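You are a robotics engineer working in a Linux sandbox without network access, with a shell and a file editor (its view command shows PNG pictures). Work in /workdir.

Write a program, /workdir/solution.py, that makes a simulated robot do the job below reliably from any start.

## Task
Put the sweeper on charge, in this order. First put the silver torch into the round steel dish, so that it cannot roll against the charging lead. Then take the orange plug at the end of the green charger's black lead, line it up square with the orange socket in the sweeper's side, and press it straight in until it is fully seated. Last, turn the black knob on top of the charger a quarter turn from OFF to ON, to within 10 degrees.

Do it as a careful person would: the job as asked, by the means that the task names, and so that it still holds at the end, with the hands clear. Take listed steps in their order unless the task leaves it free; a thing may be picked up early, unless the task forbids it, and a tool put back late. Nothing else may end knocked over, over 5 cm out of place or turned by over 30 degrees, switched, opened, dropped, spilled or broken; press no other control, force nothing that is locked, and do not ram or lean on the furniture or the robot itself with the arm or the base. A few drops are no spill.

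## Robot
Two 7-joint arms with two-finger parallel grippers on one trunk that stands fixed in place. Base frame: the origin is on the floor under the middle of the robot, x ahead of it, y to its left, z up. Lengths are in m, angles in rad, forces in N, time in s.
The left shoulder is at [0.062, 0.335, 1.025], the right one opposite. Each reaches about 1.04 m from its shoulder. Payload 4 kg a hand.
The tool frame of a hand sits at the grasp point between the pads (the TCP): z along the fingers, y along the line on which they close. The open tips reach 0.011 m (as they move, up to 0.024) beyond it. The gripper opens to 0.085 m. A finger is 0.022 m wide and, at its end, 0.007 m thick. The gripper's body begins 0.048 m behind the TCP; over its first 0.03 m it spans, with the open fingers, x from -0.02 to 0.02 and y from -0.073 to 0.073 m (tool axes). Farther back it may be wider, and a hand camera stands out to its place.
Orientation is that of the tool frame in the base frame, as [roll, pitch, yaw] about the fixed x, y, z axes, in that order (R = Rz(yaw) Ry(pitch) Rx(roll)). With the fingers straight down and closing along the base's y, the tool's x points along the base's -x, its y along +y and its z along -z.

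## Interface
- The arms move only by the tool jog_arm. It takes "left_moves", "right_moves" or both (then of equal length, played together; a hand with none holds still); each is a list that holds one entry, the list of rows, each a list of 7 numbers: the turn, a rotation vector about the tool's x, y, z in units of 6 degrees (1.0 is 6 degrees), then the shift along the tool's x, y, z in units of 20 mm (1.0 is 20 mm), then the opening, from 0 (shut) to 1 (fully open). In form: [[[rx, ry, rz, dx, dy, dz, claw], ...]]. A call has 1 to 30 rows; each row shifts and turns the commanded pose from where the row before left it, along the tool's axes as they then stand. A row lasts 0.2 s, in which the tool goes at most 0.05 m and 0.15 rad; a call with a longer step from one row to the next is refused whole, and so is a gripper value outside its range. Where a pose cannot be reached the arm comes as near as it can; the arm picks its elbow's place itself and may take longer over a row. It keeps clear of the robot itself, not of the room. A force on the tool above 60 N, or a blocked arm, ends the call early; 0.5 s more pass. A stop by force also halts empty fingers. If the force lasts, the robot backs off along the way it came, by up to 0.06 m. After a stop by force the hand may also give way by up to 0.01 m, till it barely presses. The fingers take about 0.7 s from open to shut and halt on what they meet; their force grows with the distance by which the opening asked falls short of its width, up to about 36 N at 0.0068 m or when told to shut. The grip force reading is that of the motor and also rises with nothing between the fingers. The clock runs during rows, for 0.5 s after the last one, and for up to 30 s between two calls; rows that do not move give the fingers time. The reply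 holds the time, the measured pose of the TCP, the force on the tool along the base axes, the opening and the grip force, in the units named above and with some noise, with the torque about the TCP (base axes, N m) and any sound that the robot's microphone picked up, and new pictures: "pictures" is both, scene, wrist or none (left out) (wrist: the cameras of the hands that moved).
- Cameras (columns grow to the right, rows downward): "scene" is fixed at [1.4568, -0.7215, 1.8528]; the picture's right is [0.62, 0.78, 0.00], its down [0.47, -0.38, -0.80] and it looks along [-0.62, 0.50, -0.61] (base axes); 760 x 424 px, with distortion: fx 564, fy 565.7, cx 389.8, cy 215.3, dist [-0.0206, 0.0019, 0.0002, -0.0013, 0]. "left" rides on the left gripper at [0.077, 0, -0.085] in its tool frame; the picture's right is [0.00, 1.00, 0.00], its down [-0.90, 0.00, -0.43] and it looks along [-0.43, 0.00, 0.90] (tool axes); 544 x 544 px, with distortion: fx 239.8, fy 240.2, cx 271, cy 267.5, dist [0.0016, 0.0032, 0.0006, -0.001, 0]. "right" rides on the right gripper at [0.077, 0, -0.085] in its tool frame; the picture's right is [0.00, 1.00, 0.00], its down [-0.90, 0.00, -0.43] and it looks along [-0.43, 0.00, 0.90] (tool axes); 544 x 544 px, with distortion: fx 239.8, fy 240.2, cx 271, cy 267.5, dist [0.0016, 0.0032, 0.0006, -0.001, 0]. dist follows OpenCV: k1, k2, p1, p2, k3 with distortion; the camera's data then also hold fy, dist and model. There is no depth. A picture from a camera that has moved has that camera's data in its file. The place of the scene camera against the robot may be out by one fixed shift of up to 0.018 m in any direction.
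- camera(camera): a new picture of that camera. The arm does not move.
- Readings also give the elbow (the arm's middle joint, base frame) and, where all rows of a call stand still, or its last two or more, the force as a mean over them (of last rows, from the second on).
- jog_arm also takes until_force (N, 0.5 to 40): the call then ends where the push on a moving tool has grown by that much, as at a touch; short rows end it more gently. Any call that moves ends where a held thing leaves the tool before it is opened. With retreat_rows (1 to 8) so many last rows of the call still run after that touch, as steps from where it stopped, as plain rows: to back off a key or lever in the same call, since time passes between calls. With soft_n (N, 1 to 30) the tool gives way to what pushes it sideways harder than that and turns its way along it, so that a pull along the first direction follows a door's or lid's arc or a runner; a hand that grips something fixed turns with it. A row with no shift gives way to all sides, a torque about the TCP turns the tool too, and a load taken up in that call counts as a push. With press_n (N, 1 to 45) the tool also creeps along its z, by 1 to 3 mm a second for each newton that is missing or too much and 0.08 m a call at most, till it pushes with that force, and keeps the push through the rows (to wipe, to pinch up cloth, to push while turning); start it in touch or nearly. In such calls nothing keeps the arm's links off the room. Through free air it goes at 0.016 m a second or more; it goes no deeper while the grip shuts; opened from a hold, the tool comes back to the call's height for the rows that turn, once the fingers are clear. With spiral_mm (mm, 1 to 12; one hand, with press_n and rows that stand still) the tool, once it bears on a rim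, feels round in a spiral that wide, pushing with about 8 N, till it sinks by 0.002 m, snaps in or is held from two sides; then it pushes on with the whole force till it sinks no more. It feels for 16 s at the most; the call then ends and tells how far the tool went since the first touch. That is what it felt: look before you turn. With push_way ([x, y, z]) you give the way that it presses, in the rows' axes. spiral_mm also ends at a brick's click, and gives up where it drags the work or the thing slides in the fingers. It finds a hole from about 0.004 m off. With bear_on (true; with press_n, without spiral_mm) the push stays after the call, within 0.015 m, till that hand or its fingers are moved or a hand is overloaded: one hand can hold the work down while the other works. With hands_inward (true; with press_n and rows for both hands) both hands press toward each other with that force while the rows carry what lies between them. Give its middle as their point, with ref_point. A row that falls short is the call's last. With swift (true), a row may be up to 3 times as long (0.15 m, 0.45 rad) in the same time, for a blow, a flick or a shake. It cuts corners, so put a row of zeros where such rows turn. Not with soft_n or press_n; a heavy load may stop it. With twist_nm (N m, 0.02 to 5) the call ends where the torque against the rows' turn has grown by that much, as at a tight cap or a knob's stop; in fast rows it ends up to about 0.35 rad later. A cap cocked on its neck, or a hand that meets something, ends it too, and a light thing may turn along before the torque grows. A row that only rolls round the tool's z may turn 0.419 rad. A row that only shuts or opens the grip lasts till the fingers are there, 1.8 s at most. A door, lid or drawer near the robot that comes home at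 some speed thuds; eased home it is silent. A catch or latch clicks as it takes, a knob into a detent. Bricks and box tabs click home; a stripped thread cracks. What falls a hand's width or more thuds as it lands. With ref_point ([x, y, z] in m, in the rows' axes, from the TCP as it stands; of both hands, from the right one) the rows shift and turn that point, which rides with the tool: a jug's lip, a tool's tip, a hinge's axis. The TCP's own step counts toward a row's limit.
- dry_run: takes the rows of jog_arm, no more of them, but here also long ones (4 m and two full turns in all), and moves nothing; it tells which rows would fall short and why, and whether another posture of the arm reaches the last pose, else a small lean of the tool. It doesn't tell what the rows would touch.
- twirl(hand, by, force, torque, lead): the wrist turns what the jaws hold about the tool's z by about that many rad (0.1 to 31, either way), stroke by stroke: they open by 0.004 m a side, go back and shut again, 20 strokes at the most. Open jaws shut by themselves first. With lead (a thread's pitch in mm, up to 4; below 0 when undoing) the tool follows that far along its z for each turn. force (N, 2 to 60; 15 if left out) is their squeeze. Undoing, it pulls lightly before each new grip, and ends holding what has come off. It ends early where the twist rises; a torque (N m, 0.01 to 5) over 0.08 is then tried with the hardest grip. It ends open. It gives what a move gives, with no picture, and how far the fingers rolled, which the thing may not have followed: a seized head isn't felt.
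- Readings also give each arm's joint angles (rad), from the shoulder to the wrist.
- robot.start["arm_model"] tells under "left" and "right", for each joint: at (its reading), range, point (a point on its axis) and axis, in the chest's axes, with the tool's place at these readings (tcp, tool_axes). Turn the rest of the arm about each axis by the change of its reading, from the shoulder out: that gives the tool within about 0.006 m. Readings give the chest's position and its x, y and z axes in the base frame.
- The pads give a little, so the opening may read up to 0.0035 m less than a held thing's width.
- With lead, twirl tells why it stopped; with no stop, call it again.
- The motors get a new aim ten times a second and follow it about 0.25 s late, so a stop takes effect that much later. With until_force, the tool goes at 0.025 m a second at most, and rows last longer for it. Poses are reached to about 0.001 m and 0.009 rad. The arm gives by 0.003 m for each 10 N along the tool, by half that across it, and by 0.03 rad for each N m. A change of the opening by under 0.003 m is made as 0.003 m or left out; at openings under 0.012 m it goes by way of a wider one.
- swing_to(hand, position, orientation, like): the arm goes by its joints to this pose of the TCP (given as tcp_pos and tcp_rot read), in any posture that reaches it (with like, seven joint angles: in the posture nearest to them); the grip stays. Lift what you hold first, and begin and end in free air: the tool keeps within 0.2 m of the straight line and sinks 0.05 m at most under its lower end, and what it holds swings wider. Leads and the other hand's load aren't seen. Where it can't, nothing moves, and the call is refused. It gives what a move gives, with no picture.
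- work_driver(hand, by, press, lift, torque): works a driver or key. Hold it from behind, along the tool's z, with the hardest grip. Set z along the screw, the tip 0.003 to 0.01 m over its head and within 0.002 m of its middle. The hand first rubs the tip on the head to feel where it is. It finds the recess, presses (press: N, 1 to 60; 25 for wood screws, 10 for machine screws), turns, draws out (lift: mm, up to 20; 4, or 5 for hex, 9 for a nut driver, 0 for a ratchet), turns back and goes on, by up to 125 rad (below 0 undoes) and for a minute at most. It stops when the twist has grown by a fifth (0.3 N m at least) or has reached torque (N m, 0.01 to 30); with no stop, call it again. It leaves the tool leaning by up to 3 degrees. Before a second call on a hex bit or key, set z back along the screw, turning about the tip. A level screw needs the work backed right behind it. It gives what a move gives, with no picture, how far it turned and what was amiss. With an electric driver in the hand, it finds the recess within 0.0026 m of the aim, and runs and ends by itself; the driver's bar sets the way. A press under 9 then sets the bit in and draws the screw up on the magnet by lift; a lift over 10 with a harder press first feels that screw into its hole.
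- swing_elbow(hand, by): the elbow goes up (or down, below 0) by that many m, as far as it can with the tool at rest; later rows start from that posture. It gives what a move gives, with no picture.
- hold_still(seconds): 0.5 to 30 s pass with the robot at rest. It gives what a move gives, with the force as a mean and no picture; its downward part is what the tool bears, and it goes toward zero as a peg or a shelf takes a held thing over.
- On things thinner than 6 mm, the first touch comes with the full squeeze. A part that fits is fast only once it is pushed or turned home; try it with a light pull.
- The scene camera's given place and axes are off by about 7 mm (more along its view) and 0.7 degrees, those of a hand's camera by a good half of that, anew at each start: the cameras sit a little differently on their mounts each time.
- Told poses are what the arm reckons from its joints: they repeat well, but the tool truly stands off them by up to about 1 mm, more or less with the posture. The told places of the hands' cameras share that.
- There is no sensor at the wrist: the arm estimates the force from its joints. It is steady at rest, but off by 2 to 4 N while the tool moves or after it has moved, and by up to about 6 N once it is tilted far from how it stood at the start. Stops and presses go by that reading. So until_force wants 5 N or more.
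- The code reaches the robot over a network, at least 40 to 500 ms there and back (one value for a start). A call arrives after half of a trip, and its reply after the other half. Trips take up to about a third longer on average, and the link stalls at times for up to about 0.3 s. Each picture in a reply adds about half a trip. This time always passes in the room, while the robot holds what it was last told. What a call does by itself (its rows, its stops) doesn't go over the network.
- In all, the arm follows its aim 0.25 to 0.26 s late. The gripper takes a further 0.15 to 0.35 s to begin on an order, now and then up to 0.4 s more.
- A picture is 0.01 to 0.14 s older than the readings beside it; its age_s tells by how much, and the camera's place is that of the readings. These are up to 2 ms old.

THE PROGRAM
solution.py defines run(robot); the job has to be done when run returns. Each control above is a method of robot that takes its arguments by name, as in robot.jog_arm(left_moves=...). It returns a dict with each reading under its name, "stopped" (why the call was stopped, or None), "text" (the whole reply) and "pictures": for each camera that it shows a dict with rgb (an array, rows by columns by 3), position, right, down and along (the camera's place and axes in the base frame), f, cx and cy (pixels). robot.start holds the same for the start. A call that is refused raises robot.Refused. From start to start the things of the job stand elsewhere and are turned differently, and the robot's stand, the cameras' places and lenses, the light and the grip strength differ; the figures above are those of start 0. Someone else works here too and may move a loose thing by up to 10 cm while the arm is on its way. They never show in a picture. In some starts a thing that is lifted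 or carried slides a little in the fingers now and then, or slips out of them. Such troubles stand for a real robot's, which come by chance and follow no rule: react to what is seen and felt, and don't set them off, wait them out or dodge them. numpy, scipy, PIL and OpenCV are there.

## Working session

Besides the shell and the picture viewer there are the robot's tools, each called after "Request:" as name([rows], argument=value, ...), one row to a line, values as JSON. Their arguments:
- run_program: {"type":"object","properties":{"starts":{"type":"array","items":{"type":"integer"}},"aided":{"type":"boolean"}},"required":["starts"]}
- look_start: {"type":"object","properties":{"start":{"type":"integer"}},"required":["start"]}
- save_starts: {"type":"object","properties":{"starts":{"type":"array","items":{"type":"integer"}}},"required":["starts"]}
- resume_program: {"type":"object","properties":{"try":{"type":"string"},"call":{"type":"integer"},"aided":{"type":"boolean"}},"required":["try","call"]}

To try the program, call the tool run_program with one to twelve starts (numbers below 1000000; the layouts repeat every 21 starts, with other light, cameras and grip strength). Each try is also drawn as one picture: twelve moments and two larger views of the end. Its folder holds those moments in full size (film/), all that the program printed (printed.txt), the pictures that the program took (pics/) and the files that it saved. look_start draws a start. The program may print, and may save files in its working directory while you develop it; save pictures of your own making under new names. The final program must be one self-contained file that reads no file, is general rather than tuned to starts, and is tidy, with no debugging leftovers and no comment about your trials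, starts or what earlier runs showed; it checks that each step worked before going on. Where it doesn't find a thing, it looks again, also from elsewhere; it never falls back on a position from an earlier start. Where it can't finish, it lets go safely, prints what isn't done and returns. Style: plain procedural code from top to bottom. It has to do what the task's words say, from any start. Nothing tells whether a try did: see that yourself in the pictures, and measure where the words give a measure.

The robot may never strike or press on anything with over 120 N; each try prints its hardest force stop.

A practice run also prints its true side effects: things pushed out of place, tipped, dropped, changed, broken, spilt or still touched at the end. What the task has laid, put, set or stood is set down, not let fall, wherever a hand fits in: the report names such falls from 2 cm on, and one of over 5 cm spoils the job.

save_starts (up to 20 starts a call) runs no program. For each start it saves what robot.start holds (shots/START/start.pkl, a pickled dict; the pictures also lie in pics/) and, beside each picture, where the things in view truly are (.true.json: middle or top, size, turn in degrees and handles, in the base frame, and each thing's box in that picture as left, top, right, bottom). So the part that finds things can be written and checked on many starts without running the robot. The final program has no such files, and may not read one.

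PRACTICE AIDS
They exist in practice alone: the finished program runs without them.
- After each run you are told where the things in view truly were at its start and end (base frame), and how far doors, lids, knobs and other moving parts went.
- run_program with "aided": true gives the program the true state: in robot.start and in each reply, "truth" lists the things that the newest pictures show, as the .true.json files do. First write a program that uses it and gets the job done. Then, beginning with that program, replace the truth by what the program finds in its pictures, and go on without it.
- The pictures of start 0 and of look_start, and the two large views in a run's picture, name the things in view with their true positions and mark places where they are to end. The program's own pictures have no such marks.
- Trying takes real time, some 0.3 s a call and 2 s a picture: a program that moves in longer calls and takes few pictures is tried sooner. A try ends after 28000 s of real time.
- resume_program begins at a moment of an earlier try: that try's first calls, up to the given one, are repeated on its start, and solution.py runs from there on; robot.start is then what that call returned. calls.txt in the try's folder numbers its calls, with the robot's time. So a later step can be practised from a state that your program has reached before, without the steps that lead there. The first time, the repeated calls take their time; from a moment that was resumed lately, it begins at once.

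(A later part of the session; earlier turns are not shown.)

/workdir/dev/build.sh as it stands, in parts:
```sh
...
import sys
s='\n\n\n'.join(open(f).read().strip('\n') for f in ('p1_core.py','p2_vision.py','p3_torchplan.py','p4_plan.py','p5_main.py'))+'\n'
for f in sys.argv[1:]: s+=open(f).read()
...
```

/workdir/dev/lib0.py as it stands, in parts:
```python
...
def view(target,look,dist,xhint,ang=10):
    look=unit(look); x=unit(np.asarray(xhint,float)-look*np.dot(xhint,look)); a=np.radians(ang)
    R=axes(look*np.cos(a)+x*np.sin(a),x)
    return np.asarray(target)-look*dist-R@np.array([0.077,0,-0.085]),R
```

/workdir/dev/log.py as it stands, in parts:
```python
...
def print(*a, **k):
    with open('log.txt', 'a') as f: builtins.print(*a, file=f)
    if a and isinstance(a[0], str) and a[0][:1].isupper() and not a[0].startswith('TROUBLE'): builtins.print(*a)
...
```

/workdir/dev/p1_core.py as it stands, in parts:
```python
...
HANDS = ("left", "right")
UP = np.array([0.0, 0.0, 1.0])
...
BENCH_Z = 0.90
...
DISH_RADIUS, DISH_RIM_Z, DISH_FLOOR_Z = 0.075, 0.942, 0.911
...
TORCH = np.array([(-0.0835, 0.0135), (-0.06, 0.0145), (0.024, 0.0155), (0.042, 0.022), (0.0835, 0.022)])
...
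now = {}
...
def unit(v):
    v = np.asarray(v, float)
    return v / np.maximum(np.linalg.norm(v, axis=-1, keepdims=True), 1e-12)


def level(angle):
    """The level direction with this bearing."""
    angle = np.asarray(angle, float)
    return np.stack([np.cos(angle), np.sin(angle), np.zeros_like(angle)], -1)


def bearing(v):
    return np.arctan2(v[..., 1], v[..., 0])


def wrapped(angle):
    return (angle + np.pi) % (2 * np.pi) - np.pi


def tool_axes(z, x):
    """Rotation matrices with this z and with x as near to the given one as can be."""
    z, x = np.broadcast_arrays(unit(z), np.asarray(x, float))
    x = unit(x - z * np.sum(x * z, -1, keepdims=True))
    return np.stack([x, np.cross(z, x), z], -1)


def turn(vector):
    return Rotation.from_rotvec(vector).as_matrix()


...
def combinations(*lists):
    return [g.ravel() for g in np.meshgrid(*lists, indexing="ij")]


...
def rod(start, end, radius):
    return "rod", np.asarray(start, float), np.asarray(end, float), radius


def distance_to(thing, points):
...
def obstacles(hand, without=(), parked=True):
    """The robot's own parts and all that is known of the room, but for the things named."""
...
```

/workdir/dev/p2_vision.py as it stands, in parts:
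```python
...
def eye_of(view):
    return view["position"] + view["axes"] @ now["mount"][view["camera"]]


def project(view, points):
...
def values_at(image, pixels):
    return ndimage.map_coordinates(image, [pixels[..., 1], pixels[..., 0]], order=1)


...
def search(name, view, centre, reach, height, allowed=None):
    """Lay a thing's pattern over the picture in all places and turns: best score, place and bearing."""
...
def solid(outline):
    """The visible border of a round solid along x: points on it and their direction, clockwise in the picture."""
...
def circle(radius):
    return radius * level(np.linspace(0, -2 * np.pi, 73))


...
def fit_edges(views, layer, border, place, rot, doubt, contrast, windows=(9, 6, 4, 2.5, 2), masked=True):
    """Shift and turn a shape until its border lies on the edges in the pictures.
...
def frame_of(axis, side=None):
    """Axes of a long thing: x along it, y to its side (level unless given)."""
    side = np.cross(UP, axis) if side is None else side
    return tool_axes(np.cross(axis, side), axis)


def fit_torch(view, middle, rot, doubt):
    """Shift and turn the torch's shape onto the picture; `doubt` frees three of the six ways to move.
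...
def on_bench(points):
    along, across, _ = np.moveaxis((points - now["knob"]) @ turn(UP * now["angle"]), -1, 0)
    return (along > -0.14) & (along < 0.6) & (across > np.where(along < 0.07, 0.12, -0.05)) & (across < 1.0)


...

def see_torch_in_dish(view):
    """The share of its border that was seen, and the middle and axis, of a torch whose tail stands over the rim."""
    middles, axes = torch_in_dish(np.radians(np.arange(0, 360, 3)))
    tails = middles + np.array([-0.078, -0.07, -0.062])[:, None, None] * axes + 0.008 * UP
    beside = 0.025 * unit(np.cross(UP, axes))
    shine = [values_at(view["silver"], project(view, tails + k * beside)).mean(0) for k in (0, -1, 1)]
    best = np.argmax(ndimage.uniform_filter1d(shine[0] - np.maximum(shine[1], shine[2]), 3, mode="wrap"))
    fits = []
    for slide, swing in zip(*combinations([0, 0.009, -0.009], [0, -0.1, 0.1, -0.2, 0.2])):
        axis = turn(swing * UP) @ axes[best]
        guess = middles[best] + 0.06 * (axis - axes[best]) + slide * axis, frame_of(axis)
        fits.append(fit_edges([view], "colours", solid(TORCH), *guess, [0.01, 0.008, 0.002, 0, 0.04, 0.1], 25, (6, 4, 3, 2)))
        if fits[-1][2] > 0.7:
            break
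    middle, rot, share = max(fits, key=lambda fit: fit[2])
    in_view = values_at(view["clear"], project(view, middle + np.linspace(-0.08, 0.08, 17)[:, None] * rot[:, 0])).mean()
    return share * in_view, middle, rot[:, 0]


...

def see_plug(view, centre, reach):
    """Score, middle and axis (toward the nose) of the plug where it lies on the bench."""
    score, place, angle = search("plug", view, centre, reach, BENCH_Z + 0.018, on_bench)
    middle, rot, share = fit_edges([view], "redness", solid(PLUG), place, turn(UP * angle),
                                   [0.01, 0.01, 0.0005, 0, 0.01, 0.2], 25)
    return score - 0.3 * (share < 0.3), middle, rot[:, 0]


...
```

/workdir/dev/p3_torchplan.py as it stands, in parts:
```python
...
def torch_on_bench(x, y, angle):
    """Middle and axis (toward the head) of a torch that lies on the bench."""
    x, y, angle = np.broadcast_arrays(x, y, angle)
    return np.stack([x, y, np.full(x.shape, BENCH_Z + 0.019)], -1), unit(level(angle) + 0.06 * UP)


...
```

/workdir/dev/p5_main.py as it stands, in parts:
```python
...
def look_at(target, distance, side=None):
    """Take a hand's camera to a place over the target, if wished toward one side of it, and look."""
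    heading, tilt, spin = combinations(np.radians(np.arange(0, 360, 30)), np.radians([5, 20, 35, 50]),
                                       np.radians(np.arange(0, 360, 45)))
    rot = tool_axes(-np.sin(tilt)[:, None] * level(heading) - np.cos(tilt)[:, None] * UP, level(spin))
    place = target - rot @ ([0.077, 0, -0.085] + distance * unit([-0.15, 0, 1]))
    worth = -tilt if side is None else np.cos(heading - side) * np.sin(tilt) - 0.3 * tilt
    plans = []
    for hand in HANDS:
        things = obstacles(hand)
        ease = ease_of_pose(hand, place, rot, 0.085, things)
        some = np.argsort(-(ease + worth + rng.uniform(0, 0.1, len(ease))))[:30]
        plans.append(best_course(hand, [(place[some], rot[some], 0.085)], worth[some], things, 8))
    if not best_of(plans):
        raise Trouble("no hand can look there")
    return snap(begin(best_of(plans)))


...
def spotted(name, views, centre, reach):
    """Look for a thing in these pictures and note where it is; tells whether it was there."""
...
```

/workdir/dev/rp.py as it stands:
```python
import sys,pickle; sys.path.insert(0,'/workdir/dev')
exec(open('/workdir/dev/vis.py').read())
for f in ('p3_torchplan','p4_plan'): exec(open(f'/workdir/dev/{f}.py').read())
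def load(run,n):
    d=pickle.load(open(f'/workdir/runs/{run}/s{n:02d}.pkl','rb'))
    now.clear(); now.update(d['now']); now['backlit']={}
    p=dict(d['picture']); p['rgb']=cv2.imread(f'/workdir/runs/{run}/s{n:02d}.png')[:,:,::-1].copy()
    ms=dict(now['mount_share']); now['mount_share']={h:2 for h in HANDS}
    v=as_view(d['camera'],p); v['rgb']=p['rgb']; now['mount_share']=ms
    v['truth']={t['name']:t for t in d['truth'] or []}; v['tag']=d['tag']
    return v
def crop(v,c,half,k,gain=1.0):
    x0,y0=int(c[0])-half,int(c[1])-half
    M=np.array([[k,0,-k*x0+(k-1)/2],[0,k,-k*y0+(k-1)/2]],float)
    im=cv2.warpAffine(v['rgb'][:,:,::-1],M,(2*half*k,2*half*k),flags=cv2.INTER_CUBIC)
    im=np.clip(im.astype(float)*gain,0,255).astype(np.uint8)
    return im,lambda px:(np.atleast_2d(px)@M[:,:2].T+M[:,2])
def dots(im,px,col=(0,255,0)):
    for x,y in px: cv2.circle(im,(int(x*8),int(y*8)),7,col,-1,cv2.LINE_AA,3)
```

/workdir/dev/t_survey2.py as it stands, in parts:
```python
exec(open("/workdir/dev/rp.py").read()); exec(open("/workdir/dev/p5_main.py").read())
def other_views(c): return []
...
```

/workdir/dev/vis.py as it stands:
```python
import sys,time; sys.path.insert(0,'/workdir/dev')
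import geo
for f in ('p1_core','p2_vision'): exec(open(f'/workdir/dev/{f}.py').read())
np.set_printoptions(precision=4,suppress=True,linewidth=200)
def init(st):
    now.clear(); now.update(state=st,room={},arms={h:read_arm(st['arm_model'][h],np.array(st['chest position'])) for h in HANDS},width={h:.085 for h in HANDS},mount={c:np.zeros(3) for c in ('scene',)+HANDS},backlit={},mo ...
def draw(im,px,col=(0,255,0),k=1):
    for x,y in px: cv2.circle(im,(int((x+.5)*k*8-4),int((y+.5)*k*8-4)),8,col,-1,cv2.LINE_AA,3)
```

```bash
cd /workdir; cat > /tmp/t6.py <<'E'
exec(open('/workdir/dev/rp.py').read())
import glob,re
out=[]
for run in sorted(glob.glob('/workdir/runs/%s_*'%sys.argv[1])):
    L=open(run+'/log.txt').read().split('\n'); run=run.split('/')[-1]
    i=[k for k,l in enumerate(L) if 'DROPPED' in l]
    if not i: continue
    n=[int(l.split()[2]) for l in L[i[0]:] if ' snap ' in l][0]
    v=load(run,n); t=v['truth']['torch']; d=np.array(v['truth']['steel parts dish']['centre'])
    sh,m,a=see_torch_in_dish(v); off=np.array(t['centre'])-d; ax=level(np.radians(t['yaw']))
    print(run,n,'off %.0f along %.0f across %.0f z %.3f'%(1000*np.hypot(*off[:2]),1000*off@ax,1000*off@np.cross(UP,ax),t['centre'][2]),t['foot_top_z'],'fit %.2f'%sh,np.round(1000*(m-t['centre'])))
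    im,f=crop(v,project(v,(now['dish']+t['centre'])/2),110,2); out.append(im)
out+=[out[0]*0]*(-len(out)%4)
cv2.imwrite('/workdir/dev/m1.png',np.vstack([np.hstack(out[i:i+4]) for i in range(0,len(out),4)]))
E
python3 /tmp/t6.py 018
```

```text
018_start10 6 off 109 along 14 across 108 z 0.919 [0.887, 0.951] fit 0.20 [-94.  81.  27.]
018_start13 4 off 106 along -1 across -106 z 0.922 [0.9, 0.944] fit 0.16 [ 16. 124.  28.]
018_start15 4 off 60 along -53 across -27 z 0.957 [0.91, 1.005] fit 0.38 [ 30.  31. -11.]
018_start17 4 off 66 along -59 across -28 z 0.958 [0.904, 1.012] fit 0.28 [ 28.  33. -11.]
018_start2 4 off 133 along -44 across -126 z 0.920 [0.89, 0.951] fit 0.20 [-15.  93.  29.]
018_start20 8 off 60 along -56 across -20 z 0.957 [0.91, 1.004] fit 0.46 [17.  3. -7.]
018_start6 4 off 119 along -57 across 105 z 0.921 [0.889, 0.953] fit 0.20 [-108.   75.   25.]
018_start8 4 off 183 along 37 across 179 z 0.918 [0.885, 0.951] fit 0.15 [  7. 161.  30.]
```

View /workdir/dev/m1.png

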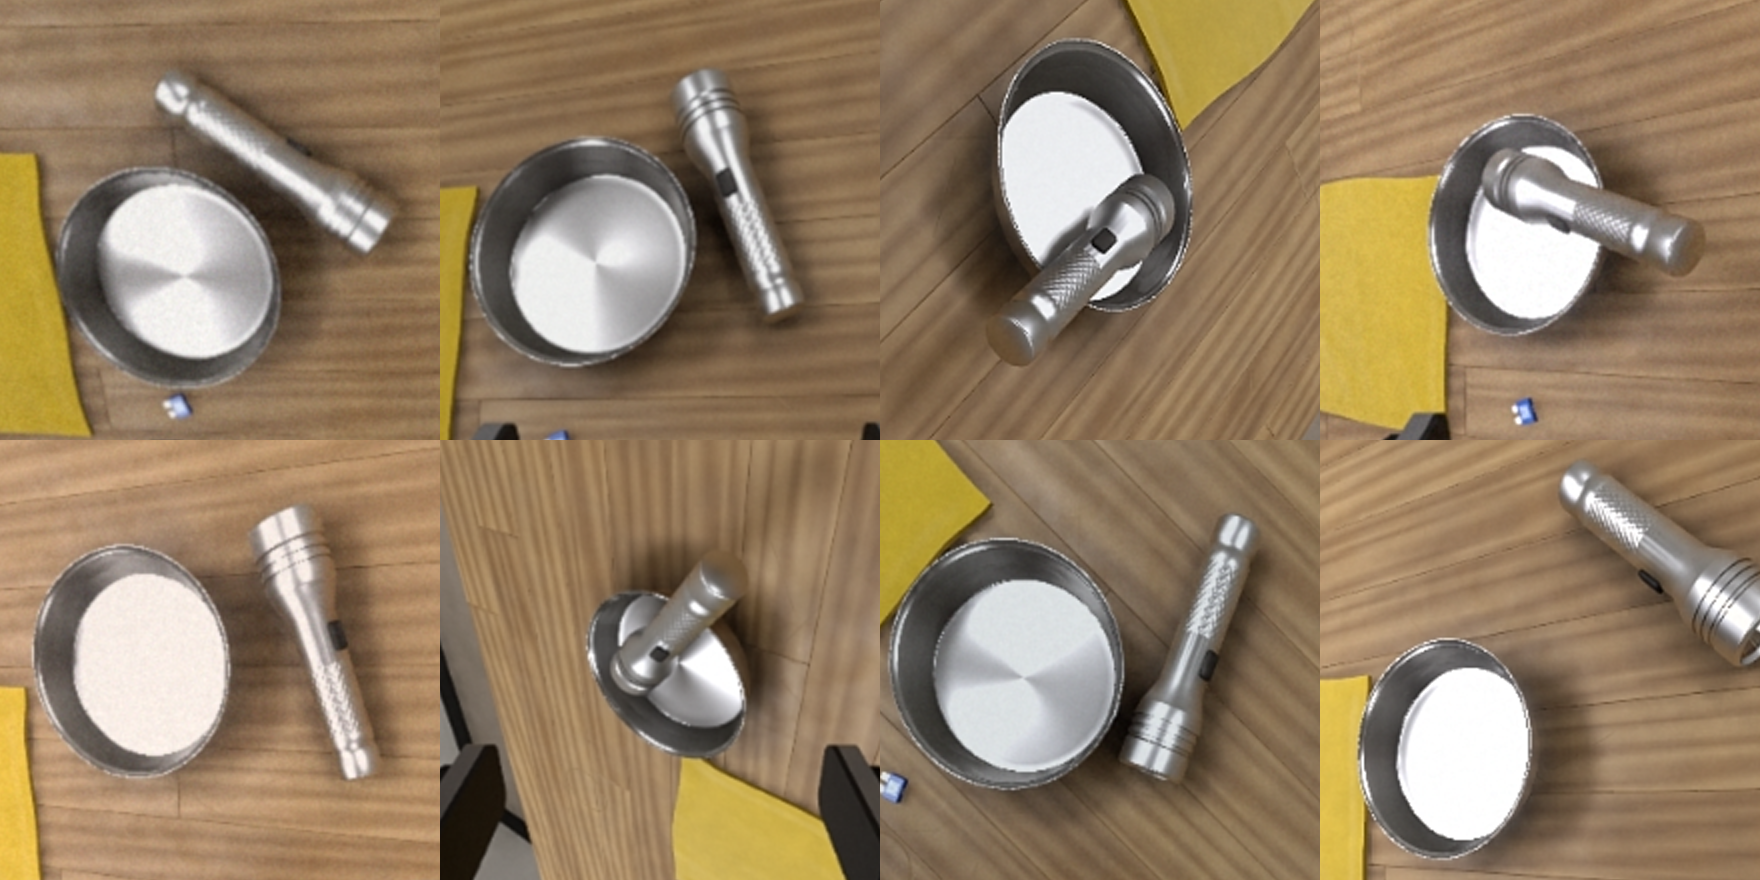

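```bash
cd /workdir/dev; cp p2_vision.py /tmp/p2_old.py; python3 - <<'E'
s=open('p2_vision.py').read()
old=s[s.index('def see_torch_in_dish(view):'):s.index('def see_plug(view, centre, reach):')]
new='''def rests_on_rim():
    """Middles and axes of the torch in all the ways in which it can come to rest against the dish's rim."""
    x, y = combinations(np.arange(-0.14, 0.141, 0.008), np.arange(-0.06, 0.061, 0.006))
    spot, side = combinations(np.linspace(TORCH[0, 0], TORCH[-1, 0], 50), [-0.7, 0, 0.7])
    radius = np.interp(spot, *TORCH.T)
    ground = np.interp(np.hypot(x[:, None] + spot, y[:, None] + side * radius), [0.062, 0.07, DISH_RADIUS, 0.076],
                       [DISH_FLOOR_Z, DISH_RIM_Z, DISH_RIM_Z, BENCH_Z])
    slopes = np.arange(-0.5, 0.51, 0.02)
    heights = ((ground + radius * np.sqrt(1 - side ** 2))[:, None] - slopes[:, None] * spot).max(-1)
    lowest = (heights + 0.01 * slopes).argmin(1)
    on_rim = ground.max(1) > DISH_RIM_Z - 0.005
    middles = np.column_stack([x, y, heights[np.arange(len(x)), lowest] - DISH_RIM_Z])[on_rim]
    axes = unit(level(0.0) + slopes[lowest][on_rim, None] * UP)
    turns = np.swapaxes(turn(np.radians(np.arange(0, 360, 5.0))[:, None] * UP), 1, 2)
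    return now["dish"] + (middles @ turns).reshape(-1, 3), (axes @ turns).reshape(-1, 3)


def see_torch_on_rim(view):
    """The share of its border that was seen, and the middle and axis, of a torch in or against the dish."""
    middles, axes = rests_on_rim()
    spots = np.arange(-0.08, 0.081, 0.01)[:, None]
    line = middles[:, None] + spots * axes[:, None]
    aside = np.interp(spots, *TORCH.T) * unit(np.cross(axes, middles - eye_of(view)))[:, None]
    outside = view["silver"].copy()
    cv2.fillConvexPoly(outside, cv2.convexHull(project(view, now["dish"] + circle(DISH_RADIUS + 0.003)).astype(np.int32)), 0)
    slopes = [ndimage.gaussian_gradient_magnitude(colour, 1) for colour in view["colours"]]
    edges = cv2.GaussianBlur(np.minimum(np.mean(slopes, 0) / 8, 1), (0, 0), 1.5)
    score = values_at(outside, project(view, line)).sum(1)
    some = np.argsort(-score)[:6000]
    for side in (-1, 1):
        at = [project(view, line[some] + side * k * aside[some]) for k in (0.4, 1, 1.6)]
        score[some] += (0.5 * values_at(outside, at[0]) + values_at(edges, at[1])
                        - values_at(np.maximum(outside, 0) + 0.5 * edges, at[2])).sum(1)
    some, fits = some[np.argsort(-score[some])], []
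    while len(some) and len(fits) < 12 and all(fit[2] < 0.7 for fit in fits):
        fits.append(fit_edges([view], "colours", solid(TORCH), middles[some[0]], frame_of(axes[some[0]]),
                              [0.01, 0.008, 0.002, 0, 0.04, 0.1], 25, (6, 4, 3, 2)))
        some = some[np.linalg.norm(line[some] - line[some[0]], axis=-1).max(1) > 0.012]
    middle, rot, share = max(fits, key=lambda fit: fit[2])
    in_view = values_at(view["clear"], project(view, middle + spots * rot[:, 0])).mean()
    return share * min(1, in_view / 0.7), middle, rot[:, 0]


def see_torch(view, centre, reach):
    """Score, middle and axis (toward the head) of the torch, be it on the bench or in the dish."""
    def beside_dish(points):
        return on_bench(points) & (np.linalg.norm((points - now["dish"])[..., :2], axis=-1) > DISH_RADIUS + 0.005)

    _, place, angle = search("torch", view, centre, reach, BENCH_Z + 0.027, beside_dish)
    guesses = [torch_on_bench(*place[:2], angle + half) for half in (0, np.pi)]
    if "torch" in now:
        guesses.append(torch_on_bench(*now["torch"][0][:2], bearing(now["torch"][1])))
    fits = [fit_torch(view, middle, frame_of(axis), [0.024, 0.012, 0, 0, 0, 0.2]) for middle, axis in guesses]
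    score, middle, rot = max(fits, key=lambda fit: fit[0])
    if not beside_dish(middle + np.linspace(-0.07, 0.07, 9)[:, None] * rot[:, 0]).all():
        score = 0
    if score < 0.75 and view["camera"] in HANDS:
        share, *on_rim = see_torch_on_rim(view)
        if share > 0.45:
            return 0.3 + share, *on_rim
    return score, *torch_on_bench(*middle[:2], bearing(rot[:, 0]))


'''
s=s.replace(old,new)
open('p2_vision.py','w').write(s)
E
cat > /tmp/t7.py <<'E'
exec(open('/workdir/dev/rp.py').read())
import glob
runs=[r for a in sys.argv[2:] for r in sorted(glob.glob('/workdir/runs/%s_*'%a))]
for run in runs:
    run=run.split('/')[-1]; out=[]
    for f in sorted(glob.glob(f'/workdir/runs/{run}/s*.pkl'))[:30]:
        n=int(f[-6:-4]); d=pickle.load(open(f,'rb'))
        if d['tag'] not in('look_at','take') or 'torch' not in d['now']: continue
        t={t['name']:t for t in d['truth']}.get('torch')
        if not t or d['camera']=='scene' or (t['centre'][2]>0.926)!=(sys.argv[1]=='rim'): continue
        if np.linalg.norm(np.array(d['now']['state'][d['camera']+'_tcp_pos'][:2])-d['now']['plug'][0][:2])<0.12 and d['tag']=='take': continue
        v=load(run,n); t0=time.time()
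        spotted('dish',[v],now['dish'],0.13) if d['tag']=='look_at' else 0
        sh,m,a=see_torch(v,now['torch'][0],0.2); ax=level(np.radians(t['yaw'])); e=1000*(m-t['centre'])
        bad=sh<0.75 or np.abs(e).max()>9
        if bad or sys.argv[1]=='rim': out.append('%d: %.2f %3.0f %2.0f %2.0f %2.0f%s'%(n,sh,e@ax,e@np.cross(UP,ax),e[2],np.degrees(wrapped(bearing(a)-bearing(ax))),' <<<' if bad else ''))
    if out: print(run.ljust(8),' | '.join(out), '%.1fs'%(time.time()-t0))
E
python3 /tmp/t7.py rim 018 015 016 017
```

```text
Traceback (most recent call last):
  File "/tmp/t7.py", line 13, in <module>
    spotted('dish',[v],now['dish'],0.13) if d['tag']=='look_at' else 0
    ^^^^^^^
NameError: name 'spotted' is not defined. Did you mean: 'sorted'?
```

```bash
cd /workdir/dev; sed -i "s/for f in ('p3_torchplan','p4_plan')/for f in ('p3_torchplan','p4_plan','p5_main')/" rp.py; python3 /tmp/t7.py rim 018 015 016 017
```

```text
018_start10 14: 0.82   6 -2  1  3 0.8s
018_start13 8: 1.05  -0  1 -5  1 0.5s
018_start15 4: 0.88   3 -1 -4  1 | 6: 1.13  -2 -2 -4  1 | 7: 1.14  -2 -2 -4  1 | 8: 1.07   1  0 -5 -0 | 9: 1.01  -6  3 -2  6 0.5s
018_start17 4: 1.08   1 -3 -3  2 | 6: 1.11   1 -3 -3  2 | 7: 0.87   2 -3 -5  3 | 8: 0.96  -0 -4 -3  0 | 9: 1.02  14 14 -8 -1 <<< 0.6s
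018_start2 11: 0.98   1 -2 -0 -2 0.7s
018_start20 8: 0.94  -4  0 -4  1 0.7s
018_start6 8: 0.96  -5 -3 -3  2 0.7s
018_start8 12: 0.00 -88  0 -29  0 <<< 0.7s
015_start10 5: 0.92  -4  1 -3  1 0.8s
015_start11 9: 0.85  -3  2 -0  2 0.7s
015_start12 25: 0.92  -8  0 -2  1 | 27: 0.93   2  3  1  2 0.8s
015_start13 5: 0.87  -1  0 -2  0 0.7s
015_start8 5: 0.77 -12  0 -4  1 <<< 0.6s
015_start9 9: 1.18  -1  2 -5  1 0.6s
016_start15 5: 0.89  -5 -0 -2  2 0.7s
016_start16 8: 0.82   7  4  0 -2 0.6s
016_start17 5: 1.07   0 -0 -5  1 0.5s
016_start18 7: 0.87  -0 -0 -2  1 0.7s
016_start19 9: 0.85   5 -3 -1  3 0.7s
016_start20 5: 1.03   4  1 -4  0 0.5s
016_start21 6: 1.03  -1 -3 -5  1 0.5s
016_start22 8: 1.11   1 -2 -5 -1 0.5s
017_start14 5: 0.85 -13  2 -3 -0 <<< 0.7s
017_start18 5: 0.76   5 -7 -0 -179 0.7s
017_start23 5: 0.93   3  1 -2  0 0.7s
017_start24 6: 1.00   2 -2 -5  1 0.6s
017_start25 9: 1.02   3  5 -4 -1 0.5s
017_start26 9: 0.97   0  2 -4  0 0.7s
017_start27 5: 0.94  14 -1 -2  0 <<< 0.7s
017_start28 10: 0.00  22 -22 -32 18 <<< 0.7s
017_start29 5: 0.99  -2  1 -4 -0 0.7s
017_start30 19: 1.13   1  6 -4 -1 0.5s
017_start31 5: 0.98  -4 -1 -4  0 0.7s
017_start39 5: 0.96  -1  1 -3  1 0.7s
```

```bash
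cd /workdir/dev; python3 - <<'E'
s=open('p2_vision.py').read()
old=s[s.index('def see_torch_on_rim(view):'):s.index('def see_torch(view, centre, reach):')]
new='''def outline_scores(view, middles, axes):
    """For many poses of the torch, how well edges in the picture run along its sides and ends."""
    spots = np.arange(-0.078, 0.08, 0.012)[:, None]
    aside = unit(np.cross(axes, middles - eye_of(view)))[:, None]
    path = np.concatenate([middles[:, None] + way * (spots * axes[:, None] + np.interp(way * spots, *TORCH.T) * aside)
                           for way in (1, -1)], 1)
    ahead = np.roll(project(view, path), -1, 1) - project(view, path)
    pixels, outward = project(view, path) + ahead / 2, unit(ahead)[..., ::-1] * [1, -1]
    change = [values_at(colour, pixels + 2.5 * outward) - values_at(colour, pixels - 2.5 * outward) for colour in view["colours"]]
    return np.minimum(np.linalg.norm(change, axis=0) / 50, 1).sum(1)


def see_torch_on_rim(view):
    """The share of its border that was seen, and the middle and axis, of a torch in or against the dish."""
    middles, axes = rests_on_rim()
    line = middles[:, None] + np.arange(-0.08, 0.081, 0.01)[:, None] * axes[:, None]
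    outside = view["silver"].copy()
    cv2.fillConvexPoly(outside, cv2.convexHull(project(view, now["dish"] + circle(DISH_RADIUS + 0.003)).astype(np.int32)), 0)
    score = values_at(outside, project(view, line)).sum(1)
    some = np.argsort(-score)[:8000]
    some, guesses = some[np.argsort(-score[some] - outline_scores(view, middles[some], axes[some]))], [now["torch"]]
    while len(some) and len(guesses) < 25:
        guesses.append((middles[some[0]], axes[some[0]]))
        some = some[np.linalg.norm(line[some] - line[some[0]], axis=-1).max(1) > 0.01]
    best = 0, *now["torch"]
    for middle, axis in guesses:
        middle, rot, share = fit_edges([view], "colours", solid(TORCH), middle, frame_of(axis),
                                       [0.01, 0.008, 0.002, 0, 0.04, 0.1], 25, (6, 4, 3, 2))
        in_view = values_at(view["clear"], project(view, middle + TORCH[:, :1] * rot[:, 0])).mean()
        share *= min(1, in_view / 0.7) * (distance_to(rod(*(middle + TORCH[[0, -1], :1] * rot[:, 0]), 0), now["dish"]) < 0.1)
        if share > best[0]:
            best = share, middle, rot[:, 0]
        if share > 0.75:
            break
    return best


'''
s=s.replace(old,new)
open('p2_vision.py','w').write(s)
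E
sed 's/v=load(run,n); t0=time.time()/v=load(run,n); t0=time.time(); now["torch"]=torch_on_bench(*now["torch"][0][:2]-0.1,0.)/' /tmp/t7.py > /tmp/t8.py
python3 /tmp/t8.py rim 018 015 016 017
```

```text
018_start10 14: 0.77  -3 -2 -0  3 1.2s
018_start13 8: 1.05  -0  1 -5  1 0.7s
018_start15 4: 1.11  -1 -1 -3  0 | 6: 1.13  -2 -2 -4  1 | 7: 1.14  -2 -2 -4  1 | 8: 1.09   0  1 -4 -1 | 9: 1.07   2  5 -4  2 0.7s
018_start17 4: 1.08   1 -3 -3  2 | 6: 1.11   1 -3 -3  2 | 7: 0.82   2 -4 -3  2 | 8: 0.83   1 -3 -3  2 | 9: 0.86   1 33 -4 26 <<< 0.9s
018_start2 11: 0.98   1 -2 -0 -2 0.9s
018_start20 8: 0.96  -4  1 -4  1 0.9s
018_start6 8: 0.95  -5 -3 -3  2 1.0s
018_start8 12: 0.97   1  1  1 -3 0.9s
015_start10 5: 0.95   4  1 -2  1 0.9s
015_start11 9: 0.98  -3  1 -3  1 0.9s
015_start12 25: 0.92  -8  0 -2  1 | 27: 0.88   5  5  9  4 0.9s
015_start13 5: 0.87  -1  0 -2  0 0.9s
015_start8 5: 0.83  10  2  7  4 <<< 0.9s
015_start9 9: 1.14  -1  2 -5  1 0.6s
016_start15 5: 0.89  -5 -0 -2  2 0.9s
016_start16 8: 0.82   7  4  0 -2 0.9s
016_start17 5: 1.01   1 -1 -2  0 0.9s
016_start18 7: 0.87  -0 -0 -2  1 0.9s
016_start19 9: 1.00   4 -3 -3  2 0.9s
016_start20 5: 1.03   4  1 -4  0 0.9s
016_start21 6: 1.06  -1 -3 -4  1 0.6s
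016_start22 8: 1.11   1 -2 -5 -1 0.5s
017_start14 5: 0.99  -6  2 -4 -0 0.9s
017_start18 5: 0.88  -6  0 -3  1 0.9s
017_start23 5: 0.91  -6  2 -3  1 0.9s
017_start24 6: 1.00   2 -2 -5  1 0.9s
017_start25 9: 1.03   3  5 -4 -1 0.9s
017_start26 9: 0.97   0  2 -4  0 0.9s
017_start27 5: 0.94  14 -1 -2  0 <<< 0.9s
017_start28 10: 0.00  76 -68 -32 -170 <<< 0.8s
017_start29 5: 0.99  -2  1 -4 -0 0.9s
017_start30 19: 1.14   0  6 -4 -1 0.8s
017_start31 5: 0.98   5 -0 -2  0 0.9s
017_start39 5: 0.96  -1  1 -3  1 0.9s
```

```bash
cd /workdir/dev; cat > /tmp/t9.py <<'E'
exec(open('/workdir/dev/rp.py').read())
out=[]
for run,n in [('017_start28',10),('018_start17',9),('018_start10',14),('015_start8',5),('017_start27',5),('016_start16',8)]:
    v=load(run,n); spotted('dish',[v],now['dish'],0.13); t=v['truth']['torch']
    s0,m0,a0=see_torch_on_rim(v)
    now["torch"]=torch_on_bench(*now["torch"][0][:2]-0.1,0.)
    sh,m,a=see_torch_on_rim(v); print(run,'%.2f %.2f'%(s0,sh),np.round(1000*(m0-t['centre'])),np.round(1000*(m-t['centre'])),np.round(1000*(now['dish']-v['truth']['steel parts dish']['centre'])))
    im,f=crop(v,project(v,now['dish']),90,3)
    for mm,aa,col in((m,a,(0,255,0)),(m0,a0,(0,0,255))):
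        rot=frame_of(aa); p,_=solid(TORCH)(lambda p:project(v,mm+p@rot.T)); dots(im,f(project(v,mm+p@rot.T))[::2],col)
    out.append(im)
cv2.imwrite('/workdir/dev/m1.png',np.vstack([np.hstack(out[:3]),np.hstack(out[3:])]))
E
python3 /tmp/t9.py
```

```text
017_start28 0.44 0.44 [ 13. -20.   5.] [ 13. -20.   5.] [-5.  5. 21.]
018_start17 0.56 0.56 [-9. 32. -4.] [-9. 32. -4.] [ 2.  2. 21.]
018_start10 0.47 0.47 [-0.  4. -1.] [ 0.  4. -0.] [ 1. -1. 21.]
015_start8 0.64 0.53 [ 5.  0. -5.] [-10.  -1.   7.] [ 1.  0. 21.]
017_start27 0.66 0.64 [-4. -3. -5.] [-10. -10.  -2.] [-2. -1. 21.]
016_start16 0.52 0.52 [-8.  1.  0.] [-8.  1.  0.] [-2.  1. 21.]
```

View /workdir/dev/m1.png

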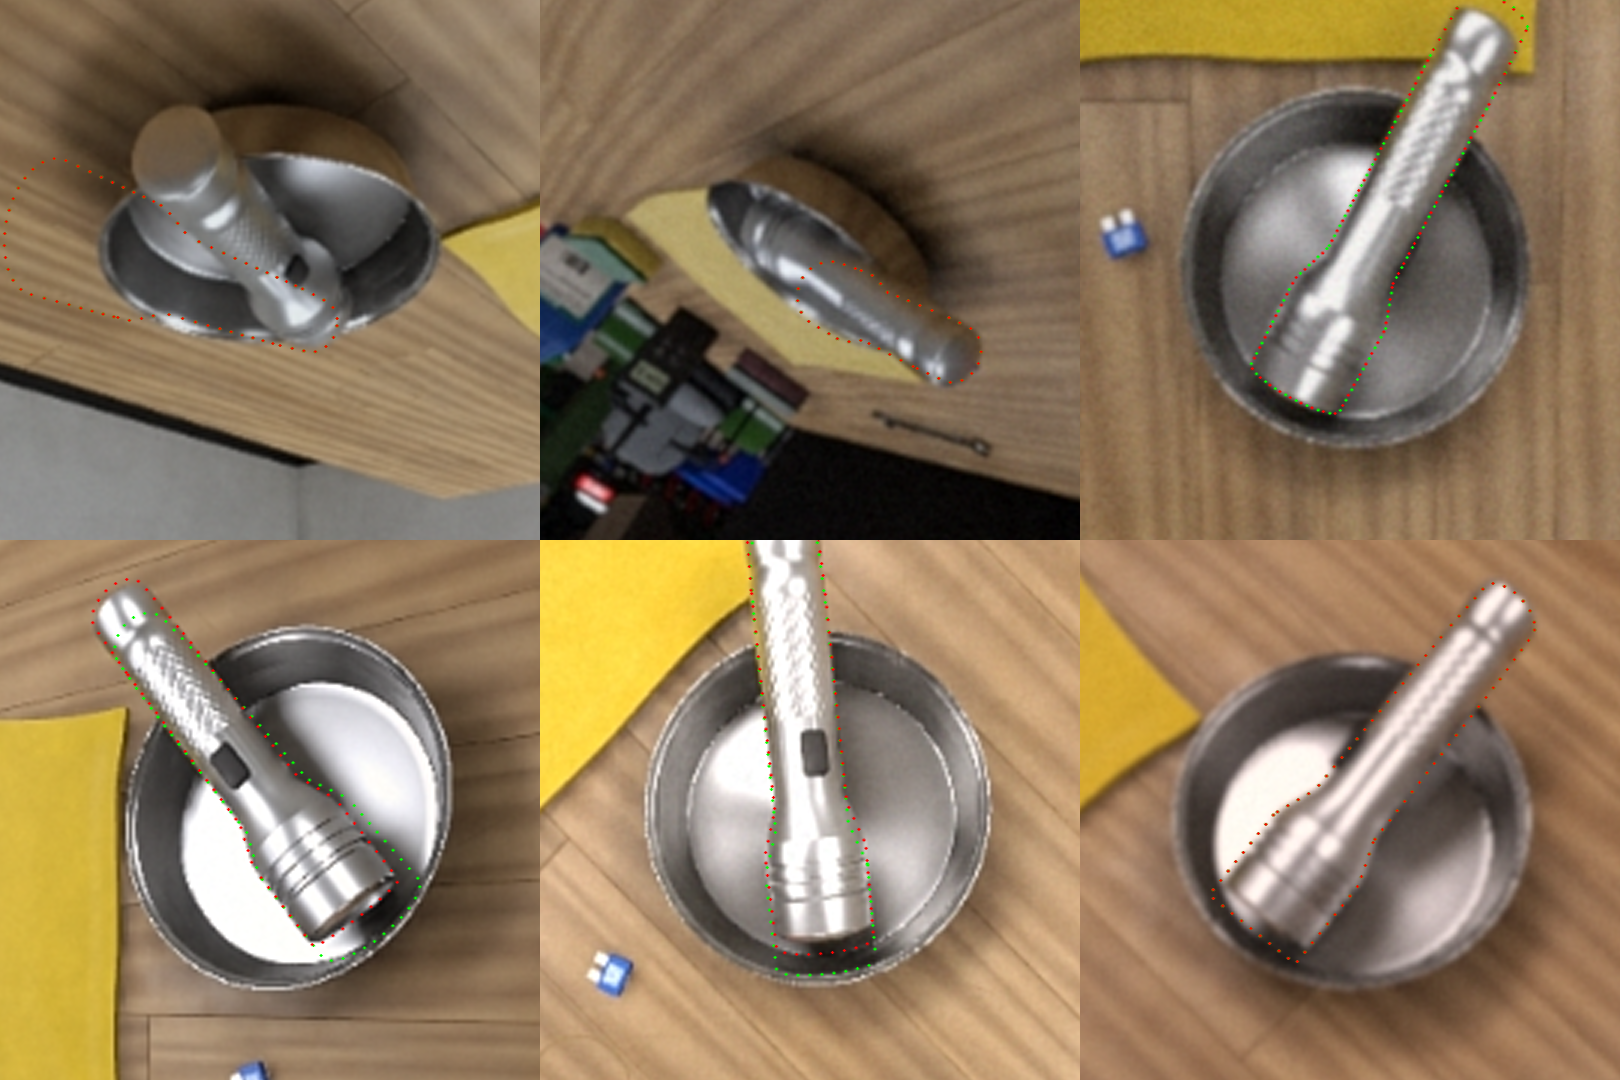

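```bash
cd /workdir/dev; python3 - <<'E'
s=open('p2_vision.py').read()
old=s[s.index('def outline_scores('):s.index('    while len(some) and len(guesses) < 25:')]
new='''def outline_scores(view, middles, axes):
    """For many poses of the torch, how well edges in the picture run along its sides and ends."""
    spots = np.arange(-0.078, 0.08, 0.012)[:, None]
    aside = unit(np.cross(axes, middles - eye_of(view)))[:, None]
    path = project(view, np.hstack([middles[:, None] + way * (spots * axes[:, None] + np.interp(way * spots, *TORCH.T) * aside)
                                    for way in (1, -1)]))
    ahead = np.roll(path, -1, 1) - path
    sides = [np.clip(path + ahead / 2 + way * unit(ahead)[..., ::-1] * [1, -1], 0, 543).round().astype(int) for way in (2.5, -2.5)]
    outer, inner = (view["colours"][:, side[..., 1], side[..., 0]] for side in sides)
    return np.minimum(np.linalg.norm(outer - inner, axis=0) / 50, 1).sum(1)


def see_torch_on_rim(view):
    """The share of its border that was seen, and the middle and axis, of a torch in or against the dish."""
    middles, axes = rests_on_rim()
    line = middles[:, None] + np.arange(-0.08, 0.081, 0.02)[:, None] * axes[:, None]
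    outside = np.maximum(view["silver"], -0.4)
    cv2.fillConvexPoly(outside, cv2.convexHull(project(view, now["dish"] + circle(DISH_RADIUS + 0.003)).astype(np.int32)), 0)
    score = 2 * values_at(outside, project(view, line)).sum(1) + outline_scores(view, middles, axes)
    some, guesses = np.argsort(-score)[:3000], [now["torch"]]
'''
s=s.replace(old,new)
open('p2_vision.py','w').write(s)
s=open('p5_main.py').read()
old=s[s.index('    heading, tilt, spin = combinations('):s.index('    plans = []\n    for hand in HANDS:\n        things = obstacles(hand)')]
new='''    heading, tilt, spin, low = combinations(np.radians(np.arange(0, 360, 30)), np.radians([5, 20, 35, 50]),
                                            np.radians(np.arange(0, 360, 45)), [0.15, 0.35])
    rot = tool_axes(-np.sin(tilt)[:, None] * level(heading) - np.cos(tilt)[:, None] * UP, level(spin))
    sight = unit(rot[:, :, 2] - low[:, None] * rot[:, :, 0])
    place = target - distance * sight - rot @ [0.077, 0, -0.085]
    worth = -2 * (1 + sight[:, 2]) ** 0.5 - low if side is None else -sight @ level(side) - 2 * (1 + sight[:, 2]) - low
'''
s=s.replace(old,new)
open('p5_main.py','w').write(s)
E
python3 /tmp/t8.py rim 018 015 016 017 | grep -E "<<<|: 0\.[78]"
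cat > /tmp/t10.py <<'E'
exec(open('/workdir/dev/rp.py').read())
import glob
def begin(plan): now['P']=plan; return plan['hand']
def snap(h): return None
for run in sorted(glob.glob('/workdir/runs/01[567]_*')):
    run=run.split('/')[-1]
    v=load(run,1); o=[]
    for tgt,side in ((now['dish'],None),((now['dish']+now['torch'][0])/2,None),(now['dish'],0),(now['dish'],2.1),(now['dish'],-2.1)):
        look_at(tgt,0.32,side); p,R=now['P']['poses'][0]; s=unit(tgt-(p+R@[0.077,0,-0.085])); o.append('%s %2.0f/%4.0f (%.1f)'%(now['P']['hand'][0],np.degrees(np.arccos(-s[2])),np.degrees(bearing(-s)),now['P']['ease']))
    print(run,' | '.join(o))
E
python3 /tmp/t10.py
```

```text
018_start10 14: 0.82   6 -2  1  3 1.3s
018_start17 4: 1.08   1 -3 -3  2 | 6: 1.11   1 -3 -3  2 | 7: 0.82   2 -4 -3  2 | 8: 0.83   1 -3 -3  2 | 9: 0.92  18 11 -8 -12 <<< 1.0s
018_start8 12: 0.00 -88 -0 -29 -0 <<< 1.0s
015_start12 25: 0.92  -8  0 -2  1 | 27: 0.86  -6  1 -3  0 1.0s
015_start8 5: 0.83  10  2  7  4 <<< 0.9s
016_start16 8: 0.82   7  4  0 -2 1.1s
016_start18 7: 0.87  -0 -0 -2  1 1.3s
017_start18 5: 0.88  -6  0 -3  1 1.1s
017_start27 5: 0.94  14 -1 -2  0 <<< 1.2s
017_start28 10: 0.00  76 -68 -32 -170 <<< 1.2s
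015_start10 l 13/-139 (0.7) | l 13/-139 (0.8) | l 15/ -66 (0.8) | l 13/-139 (0.7) | l 30/-103 (0.8)
015_start11 r 27/-156 (0.8) | r 16/ 180 (0.8) | r 28/-140 (0.7) | r 41/ 180 (0.8) | r 28/-140 (0.7)
015_start12 r 26/ 180 (0.8) | r 16/ 180 (0.8) | r 26/ 180 (0.8) | r 30/ 167 (0.8) | r 34/-135 (0.8)
015_start13 l 26/ 180 (0.6) | l 27/ 156 (0.6) | l 26/ 180 (0.7) | l 26/ 180 (0.6) | l 30/-167 (0.6)
015_start8 l 26/ 180 (0.7) | l 26/ 180 (0.7) | l 26/ 180 (0.7) | l 26/ 180 (0.6) | l 44/-142 (0.7)
015_start9 l 26/ 180 (0.7) | r 18/-170 (0.6) | l 26/ 180 (0.6) | l 26/ 180 (0.6) | r 42/-115 (0.6)
016_start14 r 27/-156 (0.6) | r 26/ 180 (0.6) | r 27/-156 (0.6) | r 30/ 167 (0.7) | r 28/-140 (0.6)
016_start15 r 27/-156 (0.8) | r 16/ 180 (0.8) | r 26/ 180 (0.8) | r 30/ 167 (0.8) | r 34/-135 (0.8)
016_start16 l 26/ 180 (0.7) | l 18/ 170 (0.6) | l 26/ 180 (0.7) | r 30/ 167 (0.7) | r 28/-140 (0.6)
016_start17 l 26/ 180 (0.7) | l 26/ 180 (0.7) | l 26/ 180 (0.7) | l 26/ 180 (0.7) | l 30/-167 (0.7)
016_start18 l 12/-161 (0.7) | l 12/-109 (0.8) | l 12/-161 (0.7) | l 18/-176 (0.7) | l 28/-130 (0.8)
016_start19 r 31/ 180 (0.8) | r 26/ 180 (0.8) | r 31/ 180 (0.8) | r 41/ 180 (0.8) | r 44/-142 (0.7)
016_start20 r 31/ 180 (0.7) | r 16/ 180 (0.6) | r 28/-140 (0.3) | r 46/ 170 (0.7) | r 44/-142 (0.6)
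016_start21 r 31/ 180 (0.7) | r 26/ 180 (0.7) | r 28/-140 (0.3) | r 46/ 170 (0.7) | r 44/-142 (0.6)
016_start22 l 26/ 180 (0.7) | r 18/-170 (0.6) | l 26/ 180 (0.7) | l 26/ 180 (0.7) | r 42/-115 (0.5)
017_start14 r 27/-156 (0.6) | r 27/-156 (0.6) | r 27/-156 (0.6) | r 30/ 167 (0.7) | r 28/-140 (0.6)
017_start18 l 12/-161 (0.7) | l 12/-109 (0.8) | l 12/-161 (0.7) | l 18/-176 (0.7) | l 28/-130 (0.8)
017_start23 l 13/-139 (0.7) | l  1/-180 (0.7) | l 30/ -77 (0.8) | l 18/-176 (0.7) | l 28/-130 (0.7)
017_start24 l 26/ 180 (0.7) | r 16/ 180 (0.6) | r 27/-156 (0.6) | r 30/ 167 (0.7) | r 28/-140 (0.6)
017_start25 l 31/ 180 (0.7) | r 16/ 180 (0.7) | r 28/-140 (0.4) | l 44/ 142 (0.7) | r 44/-142 (0.7)
017_start26 r 26/ 180 (0.7) | r 16/ 180 (0.7) | r 27/-156 (0.6) | r 30/ 167 (0.7) | r 34/-135 (0.6)
017_start27 l  5/ -45 (0.5) | l 13/-131 (0.6) | l 15/ -66 (0.5) | l 12/-109 (0.5) | l 32/-105 (0.6)
017_start28 r 31/ 180 (0.7) | r 18/-170 (0.6) | r 31/ 180 (0.7) | r 46/ 170 (0.7) | r 44/-142 (0.6)
017_start29 l 26/ 180 (0.7) | l 26/ 180 (0.7) | l 26/ 180 (0.7) | l 44/ 142 (0.6) | l 30/-167 (0.7)
017_start30 l 26/ 180 (0.6) | r 18/-170 (0.6) | l 26/ 180 (0.6) | l 26/ 180 (0.6) | r 44/-142 (0.7)
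017_start31 l 11/ -90 (0.8) | l 13/-139 (0.8) | l 15/ -66 (0.8) | l 13/-139 (0.7) | l 30/-103 (0.8)
017_start39 l 13/-131 (0.5) | l  1/-180 (0.5) | l 13/-131 (0.5) | l 18/-176 (0.5) | l 28/-140 (0.6)
```

```bash
cd /workdir/dev; cat > /tmp/t11.py <<'E'
exec(open('/workdir/dev/rp.py').read())
import glob
def parts(view,middles,axes):
    line = middles[:, None] + np.arange(-0.08, 0.081, 0.01)[:, None] * axes[:, None]
    mask=np.ones_like(view['silver']); cv2.fillConvexPoly(mask, cv2.convexHull(project(view, now["dish"] + circle(DISH_RADIUS + 0.003)).astype(np.int32)), 0)
    px=project(view,line); P={}
    P['sil']=values_at(view['silver']*mask,px).sum(1); P['sil4']=values_at(np.maximum(view['silver'],-.4)*mask,px).sum(1)
    P['edge']=outline_scores(view,middles,axes)
    spots = np.arange(-0.078, 0.08, 0.012)[:, None]
    aside = unit(np.cross(axes, middles - eye_of(view)))[:, None]
    path = project(view, np.hstack([middles[:, None] + way * (spots * axes[:, None] + np.interp(way * spots, *TORCH.T) * aside) for way in (1, -1)]))
    ahead = np.roll(path, -1, 1) - path; t=unit(ahead); n=t[...,::-1]*[1,-1]; c=path+ahead/2
    def df(d):
        a,b=[np.clip(c+w*d,0,543).round().astype(int) for w in (2.5,-2.5)]
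        return np.linalg.norm(view['colours'][:,a[...,1],a[...,0]]-view['colours'][:,b[...,1],b[...,0]],axis=0)
    dn,dt=df(n),df(t)
    P['ori']=np.clip((dn-dt)/40,-1,1).sum(1); P['ori2']=np.clip((dn-1.5*dt)/30,0,1).sum(1); P['ori3']=((dn-dt)/(dn+dt+20)).sum(1)
    return line,P
V={'a':lambda P:P['sil']+P['edge'],'b':lambda P:P['sil4']+P['edge'],'c':lambda P:P['sil']+P['ori'],'d':lambda P:P['sil4']+P['ori'],'e':lambda P:P['sil4']+P['ori2'],'f':lambda P:P['sil4']+2*P['ori3'],'g':lambda P:.5*P['sil4']+2*P['ori3'],'h':lambda P:.5*P['sil']+2*P['ori3']}
for run in sorted(glob.glob('/workdir/runs/01[5678]_*')):
    run=run.split('/')[-1]
    for f in sorted(glob.glob(f'/workdir/runs/{run}/s*.pkl'))[:30]:
        n=int(f[-6:-4]); d=pickle.load(open(f,'rb'))
        t={t['name']:t for t in d['truth']}.get('torch')
        if d['tag']!='look_at' or not t or t['centre'][2]<0.926: continue
        v=load(run,n); spotted('dish',[v],now['dish'],0.13)
        m,a=rests_on_rim(); line,P=parts(v,m,a)
        ok=(np.linalg.norm((m-t['centre'])[:,:2],axis=1)<0.009)&(np.abs(wrapped(bearing(a)-np.radians(t['yaw'])))<0.1)
        o=[]
        for k,fn in V.items():
            some=np.argsort(-fn(P))[:3000]; r=0
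            while len(some) and r<40 and not ok[some[0]]:
                some=some[np.linalg.norm(line[some][:,::16]-line[some[0]][::16],axis=-1).max(1)>0.01]; r+=1
            o.append(r)
        if max(o)>3: print(run,n,o)
E
python3 /tmp/t11.py
```

```text
015_start10 5 [4, 7, 20, 28, 2, 8, 15, 9]
015_start12 27 [1, 2, 29, 40, 6, 6, 6, 6]
015_start8 5 [21, 23, 2, 3, 3, 3, 0, 0]
015_start9 9 [7, 7, 1, 1, 1, 1, 1, 1]
016_start15 5 [3, 2, 3, 3, 5, 7, 8, 7]
016_start19 9 [6, 5, 2, 2, 2, 2, 2, 2]
017_start14 5 [12, 14, 11, 12, 12, 3, 2, 2]
017_start23 5 [0, 0, 1, 4, 2, 0, 1, 1]
017_start25 9 [5, 4, 1, 0, 9, 0, 0, 0]
017_start28 10 [9, 5, 40, 40, 40, 40, 40, 40]
017_start29 5 [7, 8, 2, 3, 3, 1, 0, 0]
017_start31 5 [1, 1, 5, 5, 0, 1, 3, 1]
017_start39 5 [40, 40, 23, 35, 13, 15, 27, 20]
018_start10 14 [6, 4, 6, 11, 2, 21, 26, 17]
018_start15 6 [5, 4, 26, 23, 40, 40, 40, 40]
018_start15 7 [4, 3, 16, 15, 17, 40, 40, 40]
018_start15 9 [1, 2, 2, 2, 1, 7, 9, 9]
018_start17 7 [0, 0, 4, 8, 0, 1, 1, 1]
018_start17 8 [0, 0, 0, 0, 1, 21, 40, 40]
018_start17 9 [40, 40, 40, 40, 40, 37, 40, 37]
018_start6 8 [5, 7, 3, 3, 0, 2, 3, 3]
018_start8 12 [10, 11, 4, 4, 1, 0, 0, 0]
```

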